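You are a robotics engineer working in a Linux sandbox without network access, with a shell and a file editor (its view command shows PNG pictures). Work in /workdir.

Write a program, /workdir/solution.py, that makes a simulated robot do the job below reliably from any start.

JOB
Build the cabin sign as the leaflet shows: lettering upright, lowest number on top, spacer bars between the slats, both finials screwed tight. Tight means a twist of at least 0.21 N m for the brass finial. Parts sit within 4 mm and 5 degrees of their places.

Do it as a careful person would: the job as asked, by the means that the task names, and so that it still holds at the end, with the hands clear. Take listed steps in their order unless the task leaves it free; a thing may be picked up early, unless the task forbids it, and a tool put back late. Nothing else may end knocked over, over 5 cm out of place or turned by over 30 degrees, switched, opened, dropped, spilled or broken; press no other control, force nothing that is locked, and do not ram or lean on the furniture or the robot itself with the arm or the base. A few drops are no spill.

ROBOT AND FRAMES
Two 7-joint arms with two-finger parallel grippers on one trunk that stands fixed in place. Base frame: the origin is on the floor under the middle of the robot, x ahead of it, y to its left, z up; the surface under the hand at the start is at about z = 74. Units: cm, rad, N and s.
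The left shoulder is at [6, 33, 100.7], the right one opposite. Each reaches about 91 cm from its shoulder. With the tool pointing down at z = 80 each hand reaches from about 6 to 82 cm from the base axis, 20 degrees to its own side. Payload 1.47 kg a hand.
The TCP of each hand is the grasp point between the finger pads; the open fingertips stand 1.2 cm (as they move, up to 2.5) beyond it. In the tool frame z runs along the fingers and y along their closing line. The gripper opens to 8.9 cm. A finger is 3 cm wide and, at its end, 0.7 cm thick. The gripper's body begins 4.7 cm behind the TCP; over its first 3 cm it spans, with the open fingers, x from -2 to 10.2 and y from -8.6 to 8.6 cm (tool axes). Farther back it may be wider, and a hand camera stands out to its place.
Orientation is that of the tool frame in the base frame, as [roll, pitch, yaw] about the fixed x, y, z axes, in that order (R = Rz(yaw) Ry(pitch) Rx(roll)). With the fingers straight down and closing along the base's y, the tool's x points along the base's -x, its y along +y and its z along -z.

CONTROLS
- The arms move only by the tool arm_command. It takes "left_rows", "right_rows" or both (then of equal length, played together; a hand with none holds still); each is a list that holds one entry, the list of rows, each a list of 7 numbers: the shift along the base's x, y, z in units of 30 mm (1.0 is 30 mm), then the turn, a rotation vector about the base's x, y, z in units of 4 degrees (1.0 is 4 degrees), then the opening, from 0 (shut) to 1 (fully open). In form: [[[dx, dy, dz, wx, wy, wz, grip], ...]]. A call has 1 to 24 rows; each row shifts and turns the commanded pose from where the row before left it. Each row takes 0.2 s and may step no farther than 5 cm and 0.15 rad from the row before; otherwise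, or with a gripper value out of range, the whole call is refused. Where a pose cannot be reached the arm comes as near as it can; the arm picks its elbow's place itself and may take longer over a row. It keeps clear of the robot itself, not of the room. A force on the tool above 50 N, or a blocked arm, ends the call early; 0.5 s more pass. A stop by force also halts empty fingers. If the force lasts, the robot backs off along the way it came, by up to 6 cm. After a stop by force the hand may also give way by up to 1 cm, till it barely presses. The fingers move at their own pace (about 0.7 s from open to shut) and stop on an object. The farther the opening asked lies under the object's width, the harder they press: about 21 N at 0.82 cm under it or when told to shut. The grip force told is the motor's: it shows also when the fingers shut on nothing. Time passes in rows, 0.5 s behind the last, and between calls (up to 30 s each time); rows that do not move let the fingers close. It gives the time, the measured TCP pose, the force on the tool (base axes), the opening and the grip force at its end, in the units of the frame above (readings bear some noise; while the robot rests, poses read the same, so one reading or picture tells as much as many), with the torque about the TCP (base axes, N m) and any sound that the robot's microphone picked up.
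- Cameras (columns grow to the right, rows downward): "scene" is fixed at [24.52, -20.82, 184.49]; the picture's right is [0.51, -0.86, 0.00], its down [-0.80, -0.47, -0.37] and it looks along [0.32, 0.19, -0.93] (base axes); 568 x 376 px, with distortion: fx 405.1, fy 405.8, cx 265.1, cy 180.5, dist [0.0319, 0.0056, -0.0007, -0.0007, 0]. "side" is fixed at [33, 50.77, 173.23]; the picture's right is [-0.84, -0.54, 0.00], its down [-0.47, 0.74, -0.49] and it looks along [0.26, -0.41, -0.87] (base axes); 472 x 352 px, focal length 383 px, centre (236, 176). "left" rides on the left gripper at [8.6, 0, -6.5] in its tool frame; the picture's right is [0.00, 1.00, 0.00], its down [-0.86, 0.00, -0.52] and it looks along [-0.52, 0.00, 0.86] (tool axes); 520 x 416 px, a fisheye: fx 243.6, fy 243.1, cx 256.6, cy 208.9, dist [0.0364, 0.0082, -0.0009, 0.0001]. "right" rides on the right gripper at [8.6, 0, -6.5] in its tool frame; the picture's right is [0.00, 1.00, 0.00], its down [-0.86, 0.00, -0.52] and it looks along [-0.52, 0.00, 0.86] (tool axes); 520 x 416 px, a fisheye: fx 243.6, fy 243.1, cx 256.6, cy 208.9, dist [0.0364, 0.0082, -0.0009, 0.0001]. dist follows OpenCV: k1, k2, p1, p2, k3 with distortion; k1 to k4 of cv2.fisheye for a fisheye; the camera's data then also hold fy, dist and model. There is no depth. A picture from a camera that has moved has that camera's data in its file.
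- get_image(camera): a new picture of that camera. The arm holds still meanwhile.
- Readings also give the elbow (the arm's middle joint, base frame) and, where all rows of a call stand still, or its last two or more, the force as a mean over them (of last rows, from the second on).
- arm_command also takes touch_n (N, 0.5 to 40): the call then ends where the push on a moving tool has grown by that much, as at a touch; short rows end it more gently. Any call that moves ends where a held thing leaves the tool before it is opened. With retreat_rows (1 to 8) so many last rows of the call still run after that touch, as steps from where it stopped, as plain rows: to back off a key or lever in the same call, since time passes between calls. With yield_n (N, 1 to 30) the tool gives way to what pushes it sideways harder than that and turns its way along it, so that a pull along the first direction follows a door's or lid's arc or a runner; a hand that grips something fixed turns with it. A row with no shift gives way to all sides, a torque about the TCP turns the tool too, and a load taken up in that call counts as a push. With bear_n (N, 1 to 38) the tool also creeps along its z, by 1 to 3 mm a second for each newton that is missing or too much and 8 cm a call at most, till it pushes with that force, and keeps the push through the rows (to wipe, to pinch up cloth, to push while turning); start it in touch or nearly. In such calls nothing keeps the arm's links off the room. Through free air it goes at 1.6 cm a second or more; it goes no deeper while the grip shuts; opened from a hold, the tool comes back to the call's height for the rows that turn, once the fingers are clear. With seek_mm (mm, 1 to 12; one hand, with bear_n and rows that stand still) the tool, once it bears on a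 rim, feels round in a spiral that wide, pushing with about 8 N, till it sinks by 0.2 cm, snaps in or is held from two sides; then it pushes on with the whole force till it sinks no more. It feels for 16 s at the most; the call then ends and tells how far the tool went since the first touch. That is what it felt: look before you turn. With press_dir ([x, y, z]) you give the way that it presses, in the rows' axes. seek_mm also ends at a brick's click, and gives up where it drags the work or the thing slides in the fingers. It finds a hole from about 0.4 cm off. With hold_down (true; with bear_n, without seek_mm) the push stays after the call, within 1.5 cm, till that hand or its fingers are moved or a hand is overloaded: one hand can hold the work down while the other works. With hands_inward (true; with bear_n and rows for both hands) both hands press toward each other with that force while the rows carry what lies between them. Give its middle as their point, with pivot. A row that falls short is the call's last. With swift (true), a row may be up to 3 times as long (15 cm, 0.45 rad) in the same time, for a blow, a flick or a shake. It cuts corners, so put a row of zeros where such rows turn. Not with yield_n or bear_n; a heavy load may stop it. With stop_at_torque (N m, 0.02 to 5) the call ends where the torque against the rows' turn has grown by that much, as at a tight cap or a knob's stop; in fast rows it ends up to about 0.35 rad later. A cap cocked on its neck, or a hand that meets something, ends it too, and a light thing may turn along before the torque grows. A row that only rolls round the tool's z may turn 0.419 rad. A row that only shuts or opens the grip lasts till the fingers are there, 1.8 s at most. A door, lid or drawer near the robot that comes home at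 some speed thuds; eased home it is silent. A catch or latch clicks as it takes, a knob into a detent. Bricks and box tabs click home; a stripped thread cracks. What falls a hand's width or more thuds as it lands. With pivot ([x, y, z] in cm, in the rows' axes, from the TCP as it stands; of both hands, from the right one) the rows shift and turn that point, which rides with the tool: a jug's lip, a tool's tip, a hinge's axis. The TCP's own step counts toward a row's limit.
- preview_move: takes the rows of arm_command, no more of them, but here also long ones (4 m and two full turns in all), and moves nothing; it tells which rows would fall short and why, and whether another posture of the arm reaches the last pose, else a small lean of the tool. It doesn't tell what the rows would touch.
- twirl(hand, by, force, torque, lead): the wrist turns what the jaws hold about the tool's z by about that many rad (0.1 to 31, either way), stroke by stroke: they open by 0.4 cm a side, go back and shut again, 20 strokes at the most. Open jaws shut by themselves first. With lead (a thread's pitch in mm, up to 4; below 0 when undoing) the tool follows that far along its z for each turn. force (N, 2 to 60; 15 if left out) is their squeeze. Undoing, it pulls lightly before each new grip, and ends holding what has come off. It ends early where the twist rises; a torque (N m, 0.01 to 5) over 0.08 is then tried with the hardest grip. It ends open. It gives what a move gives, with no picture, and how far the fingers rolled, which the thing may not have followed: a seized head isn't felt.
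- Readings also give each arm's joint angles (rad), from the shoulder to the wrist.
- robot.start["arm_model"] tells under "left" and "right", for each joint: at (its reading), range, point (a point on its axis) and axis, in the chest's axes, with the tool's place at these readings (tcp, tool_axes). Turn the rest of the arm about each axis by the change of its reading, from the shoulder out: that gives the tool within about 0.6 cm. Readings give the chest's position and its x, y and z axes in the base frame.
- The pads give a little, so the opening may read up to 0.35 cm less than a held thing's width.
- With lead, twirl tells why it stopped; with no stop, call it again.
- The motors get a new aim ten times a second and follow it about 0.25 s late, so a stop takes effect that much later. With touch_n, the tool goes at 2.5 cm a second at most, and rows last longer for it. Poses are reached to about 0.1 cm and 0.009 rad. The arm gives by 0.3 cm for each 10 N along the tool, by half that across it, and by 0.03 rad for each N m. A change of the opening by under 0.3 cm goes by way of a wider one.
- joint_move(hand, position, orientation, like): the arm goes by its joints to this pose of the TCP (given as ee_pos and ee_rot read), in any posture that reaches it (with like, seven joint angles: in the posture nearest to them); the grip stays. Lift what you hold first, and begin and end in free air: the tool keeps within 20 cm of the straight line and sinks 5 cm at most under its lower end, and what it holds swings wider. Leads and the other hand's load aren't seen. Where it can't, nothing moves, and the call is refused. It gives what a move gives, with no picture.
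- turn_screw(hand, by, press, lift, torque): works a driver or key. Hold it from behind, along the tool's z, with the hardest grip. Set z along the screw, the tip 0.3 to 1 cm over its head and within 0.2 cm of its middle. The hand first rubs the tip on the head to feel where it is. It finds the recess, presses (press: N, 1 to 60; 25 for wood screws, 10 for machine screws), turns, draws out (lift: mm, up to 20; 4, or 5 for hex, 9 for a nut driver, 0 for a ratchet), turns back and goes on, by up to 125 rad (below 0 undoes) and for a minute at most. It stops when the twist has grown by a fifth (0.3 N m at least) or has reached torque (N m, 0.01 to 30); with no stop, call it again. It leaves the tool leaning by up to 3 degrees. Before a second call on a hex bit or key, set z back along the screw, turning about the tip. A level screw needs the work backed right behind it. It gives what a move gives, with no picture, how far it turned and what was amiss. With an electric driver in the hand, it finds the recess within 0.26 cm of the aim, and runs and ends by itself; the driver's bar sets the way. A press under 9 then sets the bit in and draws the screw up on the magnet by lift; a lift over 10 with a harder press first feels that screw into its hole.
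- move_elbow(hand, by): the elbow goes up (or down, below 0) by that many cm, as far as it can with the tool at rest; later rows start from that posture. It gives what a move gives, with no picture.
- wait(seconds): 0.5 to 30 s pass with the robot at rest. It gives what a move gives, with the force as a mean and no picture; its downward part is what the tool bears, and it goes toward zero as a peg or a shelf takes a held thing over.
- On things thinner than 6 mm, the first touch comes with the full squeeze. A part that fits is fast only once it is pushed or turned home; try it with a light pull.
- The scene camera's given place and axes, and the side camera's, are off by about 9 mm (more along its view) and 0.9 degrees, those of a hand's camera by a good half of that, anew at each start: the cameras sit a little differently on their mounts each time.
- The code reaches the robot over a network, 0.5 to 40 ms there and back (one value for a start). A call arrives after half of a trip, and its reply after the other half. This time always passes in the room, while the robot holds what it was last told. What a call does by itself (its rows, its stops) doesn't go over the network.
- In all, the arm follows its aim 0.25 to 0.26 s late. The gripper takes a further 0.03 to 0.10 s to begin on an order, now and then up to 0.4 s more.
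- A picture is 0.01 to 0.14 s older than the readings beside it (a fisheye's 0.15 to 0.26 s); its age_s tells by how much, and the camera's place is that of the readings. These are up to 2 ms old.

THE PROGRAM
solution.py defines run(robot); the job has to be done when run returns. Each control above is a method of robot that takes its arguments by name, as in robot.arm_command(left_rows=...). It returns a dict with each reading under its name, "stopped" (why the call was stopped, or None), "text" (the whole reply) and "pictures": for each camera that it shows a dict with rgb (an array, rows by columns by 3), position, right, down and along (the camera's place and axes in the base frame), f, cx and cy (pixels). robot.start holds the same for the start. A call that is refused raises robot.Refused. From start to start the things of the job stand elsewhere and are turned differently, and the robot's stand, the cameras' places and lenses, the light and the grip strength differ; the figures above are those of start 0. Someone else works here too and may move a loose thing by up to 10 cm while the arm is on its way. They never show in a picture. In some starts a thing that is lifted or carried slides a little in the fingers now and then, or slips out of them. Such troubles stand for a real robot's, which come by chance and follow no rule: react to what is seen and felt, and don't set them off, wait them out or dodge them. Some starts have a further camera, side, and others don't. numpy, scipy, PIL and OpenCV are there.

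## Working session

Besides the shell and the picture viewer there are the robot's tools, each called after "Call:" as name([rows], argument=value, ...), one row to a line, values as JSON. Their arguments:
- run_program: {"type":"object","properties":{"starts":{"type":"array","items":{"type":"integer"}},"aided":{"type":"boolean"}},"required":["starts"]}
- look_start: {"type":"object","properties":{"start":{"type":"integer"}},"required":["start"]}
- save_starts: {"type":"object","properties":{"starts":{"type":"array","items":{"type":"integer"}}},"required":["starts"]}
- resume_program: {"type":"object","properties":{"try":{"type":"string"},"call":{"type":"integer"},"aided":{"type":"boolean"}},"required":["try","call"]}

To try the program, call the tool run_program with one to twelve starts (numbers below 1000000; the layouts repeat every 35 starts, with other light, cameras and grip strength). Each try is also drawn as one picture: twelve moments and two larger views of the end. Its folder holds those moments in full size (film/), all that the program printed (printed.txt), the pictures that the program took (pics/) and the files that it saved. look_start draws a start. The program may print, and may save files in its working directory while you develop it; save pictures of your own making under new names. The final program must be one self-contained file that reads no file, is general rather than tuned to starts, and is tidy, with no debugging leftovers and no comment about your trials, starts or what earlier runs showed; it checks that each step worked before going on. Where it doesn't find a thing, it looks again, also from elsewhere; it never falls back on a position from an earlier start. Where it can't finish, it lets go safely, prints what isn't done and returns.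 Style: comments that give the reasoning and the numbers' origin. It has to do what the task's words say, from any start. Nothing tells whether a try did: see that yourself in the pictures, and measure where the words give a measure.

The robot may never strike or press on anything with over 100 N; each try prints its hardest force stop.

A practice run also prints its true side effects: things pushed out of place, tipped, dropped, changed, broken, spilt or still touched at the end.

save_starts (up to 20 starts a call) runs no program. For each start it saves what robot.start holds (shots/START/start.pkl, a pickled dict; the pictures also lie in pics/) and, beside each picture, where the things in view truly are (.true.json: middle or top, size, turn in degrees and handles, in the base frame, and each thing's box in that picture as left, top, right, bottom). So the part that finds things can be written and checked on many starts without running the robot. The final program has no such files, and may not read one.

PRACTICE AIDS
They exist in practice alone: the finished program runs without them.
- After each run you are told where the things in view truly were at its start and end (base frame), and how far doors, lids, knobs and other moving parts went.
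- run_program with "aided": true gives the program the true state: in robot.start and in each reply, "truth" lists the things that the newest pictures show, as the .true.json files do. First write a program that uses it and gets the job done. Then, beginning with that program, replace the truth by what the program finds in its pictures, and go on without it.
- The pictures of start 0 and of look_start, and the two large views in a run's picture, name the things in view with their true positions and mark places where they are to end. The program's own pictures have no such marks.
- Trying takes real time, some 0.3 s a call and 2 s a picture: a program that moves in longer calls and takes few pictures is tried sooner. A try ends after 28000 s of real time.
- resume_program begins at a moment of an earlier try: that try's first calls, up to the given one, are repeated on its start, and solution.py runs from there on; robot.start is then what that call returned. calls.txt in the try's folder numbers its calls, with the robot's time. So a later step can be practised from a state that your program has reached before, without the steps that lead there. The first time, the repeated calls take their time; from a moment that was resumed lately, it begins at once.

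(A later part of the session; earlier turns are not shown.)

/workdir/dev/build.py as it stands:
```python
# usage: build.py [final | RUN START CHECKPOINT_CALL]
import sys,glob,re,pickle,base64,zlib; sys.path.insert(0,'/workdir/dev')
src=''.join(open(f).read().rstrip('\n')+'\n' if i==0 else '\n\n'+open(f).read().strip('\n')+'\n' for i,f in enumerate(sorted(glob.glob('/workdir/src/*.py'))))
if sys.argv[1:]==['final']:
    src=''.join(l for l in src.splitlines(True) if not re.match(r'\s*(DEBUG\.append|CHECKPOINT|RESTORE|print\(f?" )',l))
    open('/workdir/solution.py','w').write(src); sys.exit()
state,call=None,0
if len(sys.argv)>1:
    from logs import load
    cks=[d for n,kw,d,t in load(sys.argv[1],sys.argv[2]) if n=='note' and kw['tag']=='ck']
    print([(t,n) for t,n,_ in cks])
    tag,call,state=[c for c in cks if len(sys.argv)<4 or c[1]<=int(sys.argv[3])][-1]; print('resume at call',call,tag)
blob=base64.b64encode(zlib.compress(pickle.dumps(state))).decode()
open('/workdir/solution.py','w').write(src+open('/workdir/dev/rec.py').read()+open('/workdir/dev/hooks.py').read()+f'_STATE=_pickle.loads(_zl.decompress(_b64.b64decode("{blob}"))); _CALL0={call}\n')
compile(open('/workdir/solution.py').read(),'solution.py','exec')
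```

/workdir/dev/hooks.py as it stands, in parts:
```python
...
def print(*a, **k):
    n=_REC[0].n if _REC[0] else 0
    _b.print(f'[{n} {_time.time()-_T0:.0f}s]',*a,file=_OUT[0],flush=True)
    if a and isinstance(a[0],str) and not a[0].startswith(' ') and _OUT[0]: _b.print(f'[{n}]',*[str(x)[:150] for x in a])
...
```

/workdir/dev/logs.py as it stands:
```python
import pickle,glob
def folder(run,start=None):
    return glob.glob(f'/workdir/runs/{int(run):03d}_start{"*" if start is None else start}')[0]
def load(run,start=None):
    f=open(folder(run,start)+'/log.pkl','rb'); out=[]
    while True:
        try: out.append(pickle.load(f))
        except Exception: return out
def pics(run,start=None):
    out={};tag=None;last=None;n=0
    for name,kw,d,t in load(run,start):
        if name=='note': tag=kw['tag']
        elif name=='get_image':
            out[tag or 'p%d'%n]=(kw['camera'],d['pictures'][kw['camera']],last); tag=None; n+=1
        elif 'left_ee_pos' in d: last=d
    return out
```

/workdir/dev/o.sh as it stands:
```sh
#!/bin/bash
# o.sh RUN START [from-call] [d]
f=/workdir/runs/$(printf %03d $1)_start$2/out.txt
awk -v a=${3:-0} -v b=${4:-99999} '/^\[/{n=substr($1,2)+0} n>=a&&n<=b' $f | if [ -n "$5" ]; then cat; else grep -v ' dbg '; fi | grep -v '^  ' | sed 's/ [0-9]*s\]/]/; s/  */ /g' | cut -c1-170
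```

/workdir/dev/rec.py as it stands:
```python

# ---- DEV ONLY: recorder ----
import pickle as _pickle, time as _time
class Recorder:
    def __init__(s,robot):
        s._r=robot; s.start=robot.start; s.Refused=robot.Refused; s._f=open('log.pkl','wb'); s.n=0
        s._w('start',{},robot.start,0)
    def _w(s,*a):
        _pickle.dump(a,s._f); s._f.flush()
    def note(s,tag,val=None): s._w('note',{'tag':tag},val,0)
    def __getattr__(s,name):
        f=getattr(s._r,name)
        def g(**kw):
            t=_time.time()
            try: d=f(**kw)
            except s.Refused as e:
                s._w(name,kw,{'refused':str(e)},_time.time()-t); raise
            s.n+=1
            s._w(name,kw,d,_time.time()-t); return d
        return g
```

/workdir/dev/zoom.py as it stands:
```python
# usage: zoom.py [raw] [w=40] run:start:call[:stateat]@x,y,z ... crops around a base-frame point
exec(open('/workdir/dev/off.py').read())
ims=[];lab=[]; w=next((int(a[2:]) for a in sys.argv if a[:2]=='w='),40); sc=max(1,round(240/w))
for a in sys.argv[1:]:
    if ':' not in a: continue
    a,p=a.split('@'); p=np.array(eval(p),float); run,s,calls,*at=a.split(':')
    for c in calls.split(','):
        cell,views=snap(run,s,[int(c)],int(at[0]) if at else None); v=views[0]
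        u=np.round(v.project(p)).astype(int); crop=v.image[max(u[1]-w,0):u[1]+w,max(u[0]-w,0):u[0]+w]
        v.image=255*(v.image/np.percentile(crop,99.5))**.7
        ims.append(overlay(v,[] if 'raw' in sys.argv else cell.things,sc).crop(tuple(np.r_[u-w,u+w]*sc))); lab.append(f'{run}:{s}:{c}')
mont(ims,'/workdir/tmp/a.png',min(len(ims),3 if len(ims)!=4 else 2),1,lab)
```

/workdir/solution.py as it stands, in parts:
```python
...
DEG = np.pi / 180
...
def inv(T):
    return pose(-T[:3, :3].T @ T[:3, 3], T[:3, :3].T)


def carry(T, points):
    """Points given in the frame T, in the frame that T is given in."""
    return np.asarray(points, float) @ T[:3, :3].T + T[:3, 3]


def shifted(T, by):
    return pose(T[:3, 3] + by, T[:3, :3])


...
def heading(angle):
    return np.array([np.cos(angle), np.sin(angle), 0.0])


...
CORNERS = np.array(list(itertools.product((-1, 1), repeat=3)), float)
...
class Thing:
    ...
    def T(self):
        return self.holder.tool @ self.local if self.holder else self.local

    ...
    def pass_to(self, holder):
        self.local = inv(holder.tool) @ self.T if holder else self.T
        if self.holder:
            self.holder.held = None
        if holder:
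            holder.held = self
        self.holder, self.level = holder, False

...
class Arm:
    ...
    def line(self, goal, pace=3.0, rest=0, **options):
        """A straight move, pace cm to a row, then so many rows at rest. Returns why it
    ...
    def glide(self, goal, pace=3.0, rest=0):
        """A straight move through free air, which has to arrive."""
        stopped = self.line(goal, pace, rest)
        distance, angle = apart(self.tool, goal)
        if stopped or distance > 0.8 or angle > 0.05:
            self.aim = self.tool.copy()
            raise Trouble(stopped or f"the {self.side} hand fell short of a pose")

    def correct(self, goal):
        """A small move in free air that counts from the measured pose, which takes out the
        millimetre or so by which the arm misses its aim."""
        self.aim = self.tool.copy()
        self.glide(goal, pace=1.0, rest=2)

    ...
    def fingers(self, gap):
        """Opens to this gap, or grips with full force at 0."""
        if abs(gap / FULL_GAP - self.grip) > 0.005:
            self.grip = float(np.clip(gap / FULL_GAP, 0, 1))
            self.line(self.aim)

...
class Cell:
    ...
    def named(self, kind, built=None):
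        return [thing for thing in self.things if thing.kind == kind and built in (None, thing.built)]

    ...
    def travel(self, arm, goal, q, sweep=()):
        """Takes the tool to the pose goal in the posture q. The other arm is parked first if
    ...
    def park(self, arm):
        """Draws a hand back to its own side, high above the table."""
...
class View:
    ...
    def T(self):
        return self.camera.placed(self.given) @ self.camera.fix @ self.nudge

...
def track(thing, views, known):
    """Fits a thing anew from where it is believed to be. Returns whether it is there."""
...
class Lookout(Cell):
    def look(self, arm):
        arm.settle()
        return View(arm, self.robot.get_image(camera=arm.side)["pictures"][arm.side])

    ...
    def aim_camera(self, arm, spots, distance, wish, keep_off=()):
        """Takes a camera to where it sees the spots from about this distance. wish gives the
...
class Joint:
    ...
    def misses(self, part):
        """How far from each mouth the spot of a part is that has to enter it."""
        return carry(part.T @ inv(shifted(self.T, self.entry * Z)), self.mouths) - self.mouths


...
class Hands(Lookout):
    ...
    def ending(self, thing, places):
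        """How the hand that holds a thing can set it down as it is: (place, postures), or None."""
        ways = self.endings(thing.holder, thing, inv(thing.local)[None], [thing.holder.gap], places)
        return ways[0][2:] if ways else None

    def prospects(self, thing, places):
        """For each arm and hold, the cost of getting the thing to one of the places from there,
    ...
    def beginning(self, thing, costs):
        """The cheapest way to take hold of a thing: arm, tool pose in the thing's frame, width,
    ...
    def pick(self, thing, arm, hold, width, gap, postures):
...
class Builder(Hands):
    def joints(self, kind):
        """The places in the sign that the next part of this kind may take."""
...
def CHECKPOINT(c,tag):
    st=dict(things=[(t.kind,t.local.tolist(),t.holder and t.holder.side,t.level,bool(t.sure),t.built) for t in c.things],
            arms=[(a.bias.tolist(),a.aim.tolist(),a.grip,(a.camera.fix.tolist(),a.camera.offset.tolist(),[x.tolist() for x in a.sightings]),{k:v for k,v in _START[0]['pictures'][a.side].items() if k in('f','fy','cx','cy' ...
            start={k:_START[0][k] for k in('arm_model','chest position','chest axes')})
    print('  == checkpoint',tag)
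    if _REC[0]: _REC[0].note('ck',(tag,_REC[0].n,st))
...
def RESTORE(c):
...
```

```bash
cd /workdir && dev/o.sh 11 34 130 | sed 's/hold.*//' | grep -v 'depth 0.1\|at 0.3' | cut -c1-125 | head -75; dev/o.sh 11 34 405 999 d | tail -18 | cut -c1-150;  dev/o.sh 11 1 91 110 d | head
```

```text
[130] off [-0.05 0.12 0.45] [-0.08 0.13 0.42] turn [-0.12 -0.09 -0.08] 
[133] depth -0.2 False [ 0.03 0.07 -0.25] [-0.03 0.08 -0.07] [ 0.07 0.29 -0.65] [-0.01 0.02 0.03]
[134] depth -0.7 False [ 0.06 0.07 -0.68] [ 0. 0.08 -0.5 ] [-0.26 0.31 -0.46] [ 0.01 -0.02 -0.01]
[136] off [ 0.09 0.11 -0.69] [ 0.06 0.12 -0.49] turn [ 0.01 0.49 -0.06] 
[138] seat False [-0.2 0.1 0.5] [ 0.03 -0.02 0.04] [ 0.17 0.22 -0.01]
[143] built True [0.04 0. ]
[143] == checkpoint spacer
[161] off [-0. 0.01 4.32] [-0.02 0.02 4.47] turn [-0.04 0.36 -0.04] 
[165] off [-0.01 0.02 0.57] [-0. 0.02 0.5 ] turn [-0.14 -0.17 0.02] 
[168] depth -0.2 False [ 0.07 -0.01 -0.22] [ 0.1 -0.02 -0.1 ] [-0.25 0.09 -0.01] [-0.01 -0.04 -0.01]
[169] depth -0.7 False [ 0.04 -0.03 -0.66] [ 0.07 -0.03 -0.49] [-0.29 -0.05 0.03] [-0.02 0.01 -0.04]
[171] off [ 0.05 -0. -0.64] [ 0.05 0. -0.51] turn [ 0.04 0.33 -0.01] 
[173] seat True [-0.6 -0.3 0.1] [ 0.06 0. -0.06] [0.09 0.03 0.04]
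[178] built True [0.02 0. ]
[178] == checkpoint red
[195] off [ 0.01 -0.21 4.49] [-0. -0.21 4.57] turn [-0.09 0.18 -0.02] 
[199] off [0.1 0.1 0.38] [-0.01 0.12 0.45] turn [ 0.3 0.19 -0.26] 
[202] depth -0.2 False [-0.09 -0.09 -0.18] [-0. -0.11 -0.21] [-0.12 -0.15 -0.62] [ 0.01 0.01 -0.01]
[203] depth -0.7 False [-0.08 -0.02 -0.33] [ 0.03 -0.04 -0.69] [-0.11 -0.76 2.61] [ 0.42 -0.03 -0.02]
[205] off [-0.18 0.13 -0.03] [-0.02 0.12 -0.79] turn [-0.36 -1.85 0.39] 
[209] off [0.01 0.05 0.64] [-0.08 0.07 0.71] turn [ 0.09 0.17 -0.21] 
[212] depth -0.2 False [ 0.08 -0.09 -0.26] [-0.03 -0.07 -0.19] [-0.3 0. -0.88] [-0.03 0. -0.01]
[213] depth -0.7 False [ 0.06 -0.1 -0.79] [-0.05 -0.08 -0.72] [-0.17 0.09 -0.38] [ 0. -0.01 0. ]
[215] off [ 0.01 -0.23 -0.73] [-0.08 -0.21 -0.82] turn [ 0.17 -0.2 -0.23] 
[217] seat True [0.6 0. 1.7] [ 0.01 0.01 -0.04] [-0.03 -0.16 -0.07]
[222] built True [0.03 0. ]
[222] == checkpoint spacer
[240] off [-0.02 -0.09 4.44] [ 0.13 -0.12 4.49] turn [-0.13 -0.11 0.38] 
[244] off [-0.02 0.07 0.6 ] [-0.05 0.08 0.53] turn [ 0.42 0.15 -0.06] 
[247] depth -0.2 False [ 0.06 -0.14 -0.28] [ 0.06 -0.14 -0.19] [-0.53 0.47 -0.31] [-0.01 0.04 0.02]
[248] depth -0.7 False [ 0.09 -0. -0.7 ] [ 0.09 -0. -0.66] [-0.37 -0.19 -0.33] [0.02 0.03 0.02]
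[250] off [ 0.07 0.05 -0.74] [ 0.05 0.05 -0.7 ] turn [-0.24 -0.1 -0.06] 
[251] seat True [-0.3 0.5 1.3] [ 0.03 -0.01 0.02] [ 0.04 -0.04 0.02]
[256] built True [0.01 0. ]
[256] == checkpoint black
[297] off [ 0.03 -0.06 4.3 ] [-0.07 -0.04 4.16] turn [-0.22 0.34 -0.26] 
[301] off [-0.13 -0.06 0.64] [-0.03 -0.08 0.57] turn [0.08 0.17 0.24] 
[304] depth -0.2 False [ 0.11 -0.05 -0.06] [-0.01 -0.03 -0.21] [ 0.02 -0.01 -0.43] [ 0. -0.02 -0.03]
[305] depth -0.7 False [ 0.07 0.07 -0.6 ] [ 0. 0.08 -0.75] [-0.45 0.23 -0.45] [ 0. -0.01 0.01]
[307] off [ 0.07 0.04 -0.59] [-0.03 0.06 -0.75] turn [-0.4 0.41 -0.24] 
[308] seat False [-0.5 -0.4 1.1] [-0.12 0.04 0.05] [ 0.07 -0.03 0.03]
[313] built True [0.03 0. ]
[313] == checkpoint spacer
[330] off [ 0.06 -0.19 4.5 ] [-0. -0.18 4.43] turn [-0.24 -0.17 -0.16] 
[334] off [0.06 0.01 0.69] [0.01 0.02 0.57] turn [-0.17 -0.29 -0.13] 
[337] depth -0.2 False [ 0.07 0.02 -0.2 ] [ 0.02 0.03 -0.13] [ 0.26 0.03 -0.1 ] [0. 0.02 0.03]
[338] depth -0.7 False [-0.01 0.02 -0.73] [-0.02 0.02 -0.66] [-0.15 0.19 -0.48] [ 0.03 -0.03 0.01]
[340] off [ 0.02 0.06 -0.75] [-0.03 0.07 -0.65] turn [-0.02 0.24 -0.12] 
[341] seat False [-0.9 0.6 1.8] [ 0.17 -0.05 -0.01] [-0. -0.02 0.02]
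[346] built True [0.04 0. ]
[346] == checkpoint green
[363] off [-0.03 -0.17 4.52] [ 0.05 -0.18 4.46] turn [-0.04 -0.14 0.19] 
[367] off [0.02 0.15 0.36] [-0.17 0.19 0.42] turn [-0.06 0.16 -0.45] 
[370] depth -0.2 False [ 0.09 -0.01 -0.24] [ 0.12 -0.02 -0.15] [-0.07 -0.28 -0.24] [-0.01 0.01 -0.05]
[371] depth -0.7 False [ 0.1 -0.02 -0.76] [ 0.13 -0.03 -0.67] [-0.14 0.14 -0.64] [-0.02 0.02 -0.01]
[373] off [ 0.07 -0.02 -0.77] [ 0.06 -0.02 -0.71] turn [-0.09 0.14 -0.03] 
[374] seat False [0.3 1.1 1.6] [-0.01 0. 0. ] [ 0.03 0.01 -0.09]
[379] built True [0.04 0. ]
[379] == checkpoint rail
[397] off [ 0.02 -0.03 2.3 ] [-0.24 0.02 2.1 ] turn [-0.14 -0.44 -0.58] 
[401] off [-0.03 -0.02 0.6 ] [-0.09 -0.01 0.61] turn [ 0.02 0.01 -0.15] 
[404] depth -0.2 False [-0.05 0.02 -0.19] [ 0.13 -0.02 -0.2 ] [-0.25 0.16 -1.07] [ 0.01 -0.01 -0.06]
[405] depth -0.7 False [-0.01 0.11 -0.65] [ 0.17 0.07 -0.66] [ 0.09 -0.27 -1.34] [ 0.01 0.01 -0.02]
[407] off [ 0.02 0.12 -0.66] [ 0.13 0.1 -0.67] turn [ 0.05 -0.04 0.24] 
[408] seat False [-1.3 -0.4 1.3] [ 0. -0.02 -0.05] [0.14 0.09 0.04]
[413] built True [0.11 0. ]
[413] == checkpoint finial
[430] off [-0.1 -0.12 2.46] turn [3.66 0.12 4.73] 
[430] Traceback (most recent call last):
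<run_path>.NoWay: the hands cannot pass the finial to each other

[430] CRASH NoWay('the hands cannot pass the finial to each other')
[430] end; cpu 98 s, wall 575 s
[407] off [ 0.02 0.12 -0.66] [ 0.13 0.1 -0.67] turn [ 0.05 -0.04 0.24] hold [0.11 0.05 2.19] nudge [-0.01 -0.03 0.01] [-0.02 -0.02 -0.02]
[408] seat False [-1.3 -0.4 1.3] [ 0. -0.02 -0.05] [0.14 0.09 0.04]
[413] dbg track rail [137.51 0.71 0.77]
[413] dbg -> [137.51 0.71 0.77] [0.11 0. ]
[413] built True [0.11 0. ]
[413] == checkpoint finial
[418] dbg track finial [15.56 0.61 0.5 ]
[418] dbg -> [15.56 0.61 0.5 ] [0.04 0.01]
[430] dbg track finial [8.73 0.48 0.6 ]
[430] dbg -> [8.73 0.48 0.6 ] [0.31 0.06]
[430] dbg track post [33.97 0.51 0.5 ]
[430] dbg -> [33.97 0.51 0.5 ] [0.02 0.03]
[430] off [-0.1 -0.12 2.46] turn [3.66 0.12 4.73] hold [0.27 0.1 0.31] nudge [ 0.01 -0.02 -0.01] [-0. -0.03 -0.01]
[430] Traceback (most recent call last):
<run_path>.NoWay: the hands cannot pass the finial to each other

[430] CRASH NoWay('the hands cannot pass the finial to each other')
[430] end; cpu 98 s, wall 575 s
[101] dbg post [ 0.71 0.41 0.34 0.25 -0.03 0.25 0.34]
[101] dbg track post [228.65 0.63 0.64]
[101] dbg -> [228.65 0.63 0.64] [0.07 0. ]
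[101] dbg groove [ 0. 0.26 -0.03 -0.13] [0. 0.12 1.92 0.27]
[104] dbg track post [49.65 0.67 0.52]
[104] dbg -> [49.65 0.67 0.52] [0.05 0. ]
[110] Traceback (most recent call last):
<run_path>.Trouble: stopped (right hand): the held thing left the tool; the commanded pose is now the measured one

[110] CRASH Trouble('stopped (right hand): the held thing left the tool; the commanded pose is now the measured one')
```

```bash
cd /workdir && export OMP_NUM_THREADS=1 OPENBLAS_NUM_THREADS=1; python3 - <<'E'
import sys; sys.path.insert(0,'dev')
from logs import *
import numpy as np
L=[l for l in load(11,1) if l[0]!='note' and 'refused' not in l[2]]
for n,kw,d,t in L[106:111]: print(len(kw['right_rows'][0]),np.round(kw['right_rows'][0][0],2),d['clock'],d['right_ee_pos'],d['right_finger_gap'],d['right_grasp_force'],d['right_contact_force'])
print(d['text'][:200]); print([k for k in d if 'left' not in k and 'right' not in k])
E
python3 dev/zoom.py w=50 11:34:418@68.6,39.5,77 11:34:429,430@43.1,-6.1,100.5
```

```text
3 [-0.03 -0.    0.    0.01 -0.02  0.05  0.58] 173.3 [72.43, -35.97, 83.81] 5.19 0.1 [0.9, 0.0, -0.9]
14 [ 0.    0.   -0.17  0.    0.    0.    0.58] 176.6 [72.4, -36.02, 76.81] 5.19 0.0 [-0.6, -0.2, -1.4]
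1 [0. 0. 0. 0. 0. 0. 0.] 178.1 [72.43, -36.01, 76.84] 3.4 22.9 [-0.7, -0.1, 1.2]
9 [0.   0.   0.26 0.   0.   0.   0.  ] 180.4 [72.38, -35.9, 83.89] 0.02 16.5 [-0.3, -0.1, -0.1]Traceback (most recent call last):
  File "<stdin>", line 5, in <module>
KeyError: 'right_rows'
```

View /workdir/tmp/a.png

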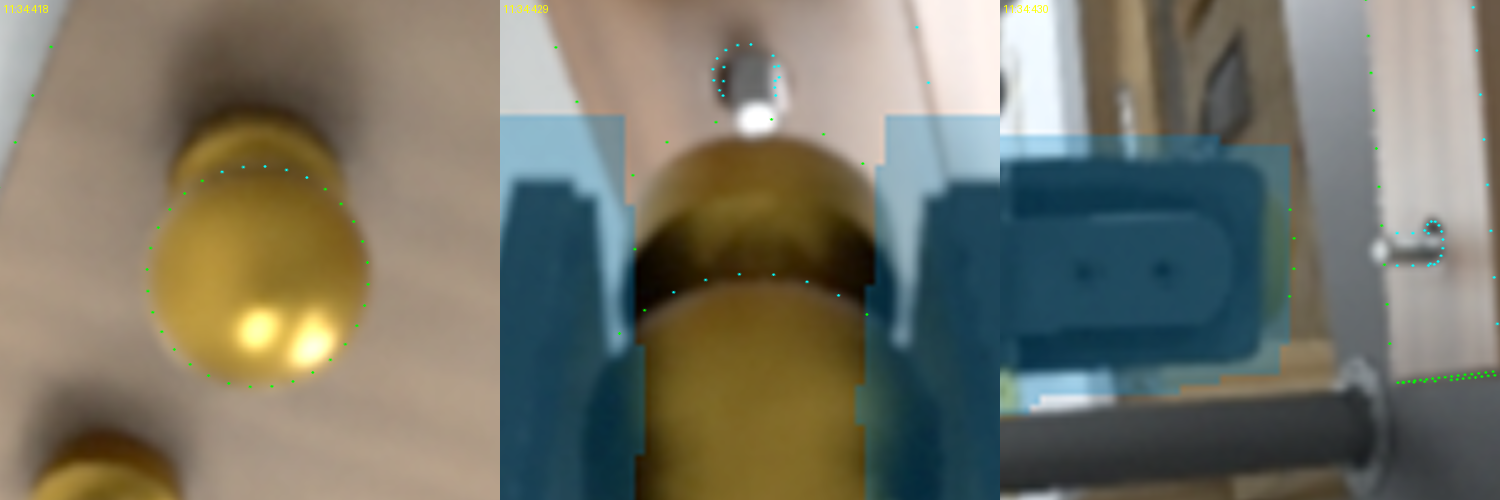

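```bash
cd /workdir && python3 dev/build.py 11 34 && cat >> solution.py <<'E'
def _run(r):
    c=Builder(r); RESTORE(c)
    f=min(c.named('finial'),key=lambda t:t.T[1,3]); L=c.left
    c.park(c.right)
    for b in (180,140):
        c.aim_camera(L,carry(f.T,CORNERS),13,lambda o:9*o[:,2]-5*o@heading(b*DEG)); c.look(L)
    js=c.joints('finial'); c.pick(f,*c.beginning(f,c.prospects(f,js))); print(' gap',L.gap,f.local[:3,3])
    j,q=c.ending(f,js)
    over=lambda h:shifted(j.T@inv(f.local),h*Z)
    c.travel(L,over(j.hover),q[1],q); v=[c.look(L)]; track(j.mates[0],v,c.things)
    L.correct(over(j.entry+.4)); c.look(L)
    CHECKPOINT(c,'above')
    s=L.line(over(-0.2),pace=.08,touch_n=3); print('touch',bool(s),j.misses(f),L.force); c.look(L)
    for k in range(3):
        d=L.call('twirl',hand='left',by=31,torque=.3,lead=1.0); print(' ',{k:v for k,v in d.items() if k not in('truth','pictures') and 'right' not in k}); print('tw',j.misses(f),L.gap); c.look(L)
        if 'no stop' not in d['text'] and k: break
    L.aim=L.tool.copy(); f.pass_to(None); L.fingers(5); L.glide(shifted(L.aim,6*Z)); c.look(L)
E
```

```text
[('post', 45), ('post', 78), ('blue', 110), ('spacer', 143), ('red', 178), ('spacer', 222), ('black', 256), ('spacer', 313), ('green', 346), ('rail', 379), ('finial', 413)]
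resume at call 413 finial
```

Call:
resume_program(try="011_start34", call=413, aided=true)

```text
start 34: the program ran to its end; ended at 681 s after 37 calls; force stops 0; side effects: none; picture: runs/012_start34/film.png
truly, at the start (base frame, cm): sign plinth middle [45.5, 6.7, 75.8], turned 79.0 degrees; grooved post middle [76.4, -4.3, 85.3], turned 157.0 degrees; grooved post middle [73.3, 4.8, 75.7], turned -114.0 degrees; blue name slat middle [52.3, -25.0, 76.6], turned -180.0 degrees; spacer bar middle [52.5, 47.3, 76.2], turned 178.0 degrees; red name slat middle [52.3, -15.8, 76.6], turned -180.0 degrees; spacer bar middle [52.3, 43.8, 76.2], turned 178.0 degrees; black name slat middle [58.5, -35.7, 75.0], turned 170.0 degrees; spacer bar middle [52.2, 40.2, 76.2], turned 178.0 degrees; green name slat middle [52.3, -20.4, 76.6], turned -180.0 degrees; top rail middle [55.4, 34.2, 76.2], turned 178.0 degrees; brass finial middle [68.9, 45.7, 76.9], turned 88.0 degrees; brass finial middle [68.6, 39.5, 76.9], turned 88.0 degrees; spacer board middle [55.7, 40.0, 74.8], turned -92.0 degrees; slat board middle [55.8, -22.7, 75.5], turned -90.0 degrees; cabin sign leaflet middle [85.5, 39.3, 87.3], turned -86.0 degrees
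truly, at the end (base frame, cm): sign plinth middle [45.5, 6.7, 75.8], turned 79.0 degrees; grooved post middle [47.9, 19.5, 86.7], turned -101.0 degrees; grooved post middle [43.1, -6.1, 86.7], turned 79.0 degrees; blue name slat middle [45.6, 6.8, 79.4], turned -101.0 degrees; spacer bar middle [45.6, 6.7, 91.4], turned 79.0 degrees; red name slat middle [45.6, 6.6, 84.2], turned -101.0 degrees; spacer bar middle [45.6, 6.6, 86.6], turned -101.0 degrees; black name slat middle [45.6, 6.7, 89.0], turned 79.0 degrees; spacer bar middle [45.6, 6.7, 81.8], turned -101.0 degrees; green name slat middle [45.6, 6.7, 93.8], turned -101.0 degrees; top rail middle [45.6, 6.8, 96.4], turned 80.0 degrees; brass finial middle [68.9, 45.7, 76.9], turned 88.0 degrees; brass finial middle [14.5, 10.6, 6.0], turned -145.0 degrees; green plaque middle [27.1, -65.0, 95.7], turned -180.0 degrees; slat board middle [55.8, -22.7, 75.5], turned -90.0 degrees; lacquer spray can middle [-7.0, -62.0, 103.8], turned -180.0 degrees
[438] touch True [[-0.02  0.01 -0.01]] [-0.9  0.4  0.4]
[441] tw [[-0.06 -0.2  -0.28]] 0.0
[444] tw [[-0.03 -0.18 -0.28]] 0.0
[450] end; cpu 8 s, wall 515 s
```

```bash
cd /workdir && export OMP_NUM_THREADS=1 OPENBLAS_NUM_THREADS=1; grep ' gap' runs/012_start34/out.txt | head -1 | cut -c1-100; python3 - <<'E'
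import sys; sys.path.insert(0,'dev')
from logs import *
for n,kw,d,t in load(12,34):
    if n=='twirl': print(d['clock'],d['stopped'],'|',[l for l in d['text'].split('\n') if not l.startswith(('right','chest','left_j','left_e'))],[k for k in d if 'left' not in k and 'right' not in k])
E
grep get_image runs/012_start34/calls.txt | tail -9 | xargs; python3 dev/zoom.py w=50 12:34:420,423@68.6,39.5,77 12:34:437,440@43.1,-6.1,99
```

```text
[431 476s]  gap 2.84 [0.05 0.   0.54]
673.8 the grip shut on nothing | ['clock: 673.8', 'left_contact_force: [0.3, 0.8, -0.3]', 'left_mean force: [-0.05, 0.23, 0.21]', 'left_moment: [0.01, -0.02, -0.02]', 'left_finger_gap: 0.0', 'left_grasp_force: 18.4', 'heard: thud', 'fingers rolled: 3.84', 'strokes: 2', 'stopped: the grip shut on nothing'] ['stopped', 'text', 'clock', 'chest position', 'chest axes', 'heard', 'fingers rolled', 'strokes', 'truth', 'pictures']
676.9 the jaws are shut, and hold nothing | ['clock: 676.9', 'left_contact_force: [0.2, -1.2, -0.3]', 'left_mean force: [-0.02, -0.1, -0.04]', 'left_moment: [0.01, 0.03, -0.03]', 'left_finger_gap: 0.0', 'left_grasp_force: 18.1', 'fingers rolled: 0.0', 'strokes: 0', 'stopped: the jaws are shut, and hold nothing'] ['stopped', 'text', 'clock', 'chest position', 'chest axes', 'fingers rolled', 'strokes', 'truth', 'pictures']
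419 622.8 s get_image 423 627.2 s get_image 426 633.8 s get_image 435 648.6 s get_image 437 650.0 s get_image 440 653.4 s get_image 443 674.8 s get_image 446 677.9 s get_image 450 681.0 s get_image
```

View /workdir/tmp/a.png

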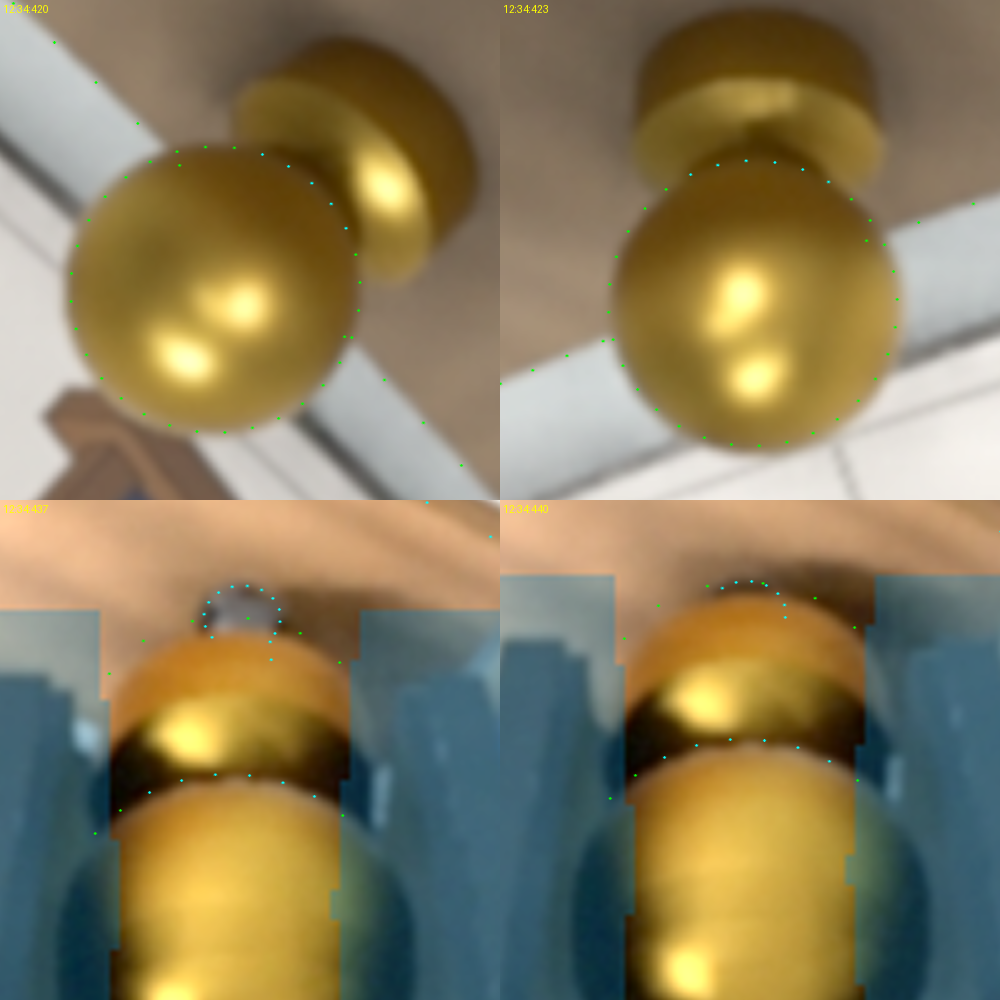

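```bash
cd /workdir/dev && wc -l src/* && cat src/a_geom.py src/b_kin.py src/c_shapes.py
```

```text
wc: 'src/*': No such file or directory
```

```bash
cd /workdir/dev && cat src/d_arm.py src/e_cell.py
```

```text
cat: src/d_arm.py: No such file or directory
cat: src/e_cell.py: No such file or directory
```

```bash
cd /workdir && ls -la . dev && cat dev/build.py && find . -name 'a_geom.py'
```

```text
.:
total 164
drwxr-xr-x  9 agent agent   4096 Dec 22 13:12 .
drwxr-xr-x 22 root  root    4096 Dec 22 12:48 ..
drwxr-xr-x  2 agent agent   4096 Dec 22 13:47 dev
drwxr-xr-x  2 agent agent   4096 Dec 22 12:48 pics
drwxr-xr-x 29 agent agent   4096 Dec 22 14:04 runs
drwxr-xr-x 37 agent agent   4096 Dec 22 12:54 shots
-rw-r--r--  1 agent agent 124236 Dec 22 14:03 solution.py
drwxr-xr-x  2 agent agent   4096 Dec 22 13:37 src
drwxr-xr-x  3 agent agent   4096 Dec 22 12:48 start0
drwxr-xr-x  2 agent agent   4096 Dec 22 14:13 tmp

dev:
total 112
drwxr-xr-x 2 agent agent 4096 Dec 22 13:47 .
drwxr-xr-x 9 agent agent 4096 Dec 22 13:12 ..
-rw-r--r-- 1 agent agent 2090 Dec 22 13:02 ba.py
-rw-r--r-- 1 agent agent 1724 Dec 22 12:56 base.py
-rw-r--r-- 1 agent agent 1137 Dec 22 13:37 build.py
-rw-r--r-- 1 agent agent 1904 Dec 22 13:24 colours.py
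-rw-r--r-- 1 agent agent 2243 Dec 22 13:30 det.py
-rw-r--r-- 1 agent agent 5090 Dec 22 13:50 dims.py
-rw-r--r-- 1 agent agent  862 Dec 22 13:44 ed.py
-rw-r--r-- 1 agent agent 1281 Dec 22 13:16 fake.py
-rw-r--r-- 1 agent agent 4474 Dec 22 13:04 fit0.py
-rw-r--r-- 1 agent agent 2460 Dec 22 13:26 gmm.py
-rw-r--r-- 1 agent agent 2594 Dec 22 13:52 hooks.py
-rw-r--r-- 1 agent agent 1389 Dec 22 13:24 label.py
-rw-r--r-- 1 agent agent  638 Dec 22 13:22 logs.py
-rw-r--r-- 1 agent agent  756 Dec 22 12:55 mont.py
-rwxr-xr-x 1 agent agent  287 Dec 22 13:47 o.sh
-rw-r--r-- 1 agent agent 3656 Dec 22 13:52 off.py
-rw-r--r-- 1 agent agent  703 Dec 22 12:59 rec.py
-rw-r--r-- 1 agent agent 1875 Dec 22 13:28 relabel.py
-rw-r--r-- 1 agent agent  818 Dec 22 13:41 rerun.py
-rw-r--r-- 1 agent agent  704 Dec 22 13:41 see.py
-rw-r--r-- 1 agent agent  749 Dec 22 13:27 show.py
-rw-r--r-- 1 agent agent  465 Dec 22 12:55 truth.py
-rw-r--r-- 1 agent agent 2540 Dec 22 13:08 xarm.py
-rw-r--r-- 1 agent agent  847 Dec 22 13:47 zoom.py
# usage: build.py [final | RUN START CHECKPOINT_CALL]
import sys,glob,re,pickle,base64,zlib; sys.path.insert(0,'/workdir/dev')
src=''.join(open(f).read().rstrip('\n')+'\n' if i==0 else '\n\n'+open(f).read().strip('\n')+'\n' for i,f in enumerate(sorted(glob.glob('/workdir/src/*.py'))))
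if sys.argv[1:]==['final']:
    src=''.join(l for l in src.splitlines(True) if not re.match(r'\s*(DEBUG\.append|CHECKPOINT|RESTORE|print\(f?" )',l))
    open('/workdir/solution.py','w').write(src); sys.exit()
state,call=None,0
if len(sys.argv)>1:
    from logs import load
    cks=[d for n,kw,d,t in load(sys.argv[1],sys.argv[2]) if n=='note' and kw['tag']=='ck']
    print([(t,n) for t,n,_ in cks])
    tag,call,state=[c for c in cks if len(sys.argv)<4 or c[1]<=int(sys.argv[3])][-1]; print('resume at call',call,tag)
blob=base64.b64encode(zlib.compress(pickle.dumps(state))).decode()
open('/workdir/solution.py','w').write(src+open('/workdir/dev/rec.py').read()+open('/workdir/dev/hooks.py').read()+f'_STATE=_pickle.loads(_zl.decompress(_b64.b64decode("{blob}"))); _CALL0={call}\n')
compile(open('/workdir/solution.py').read(),'solution.py','exec')
./src/a_geom.py
```

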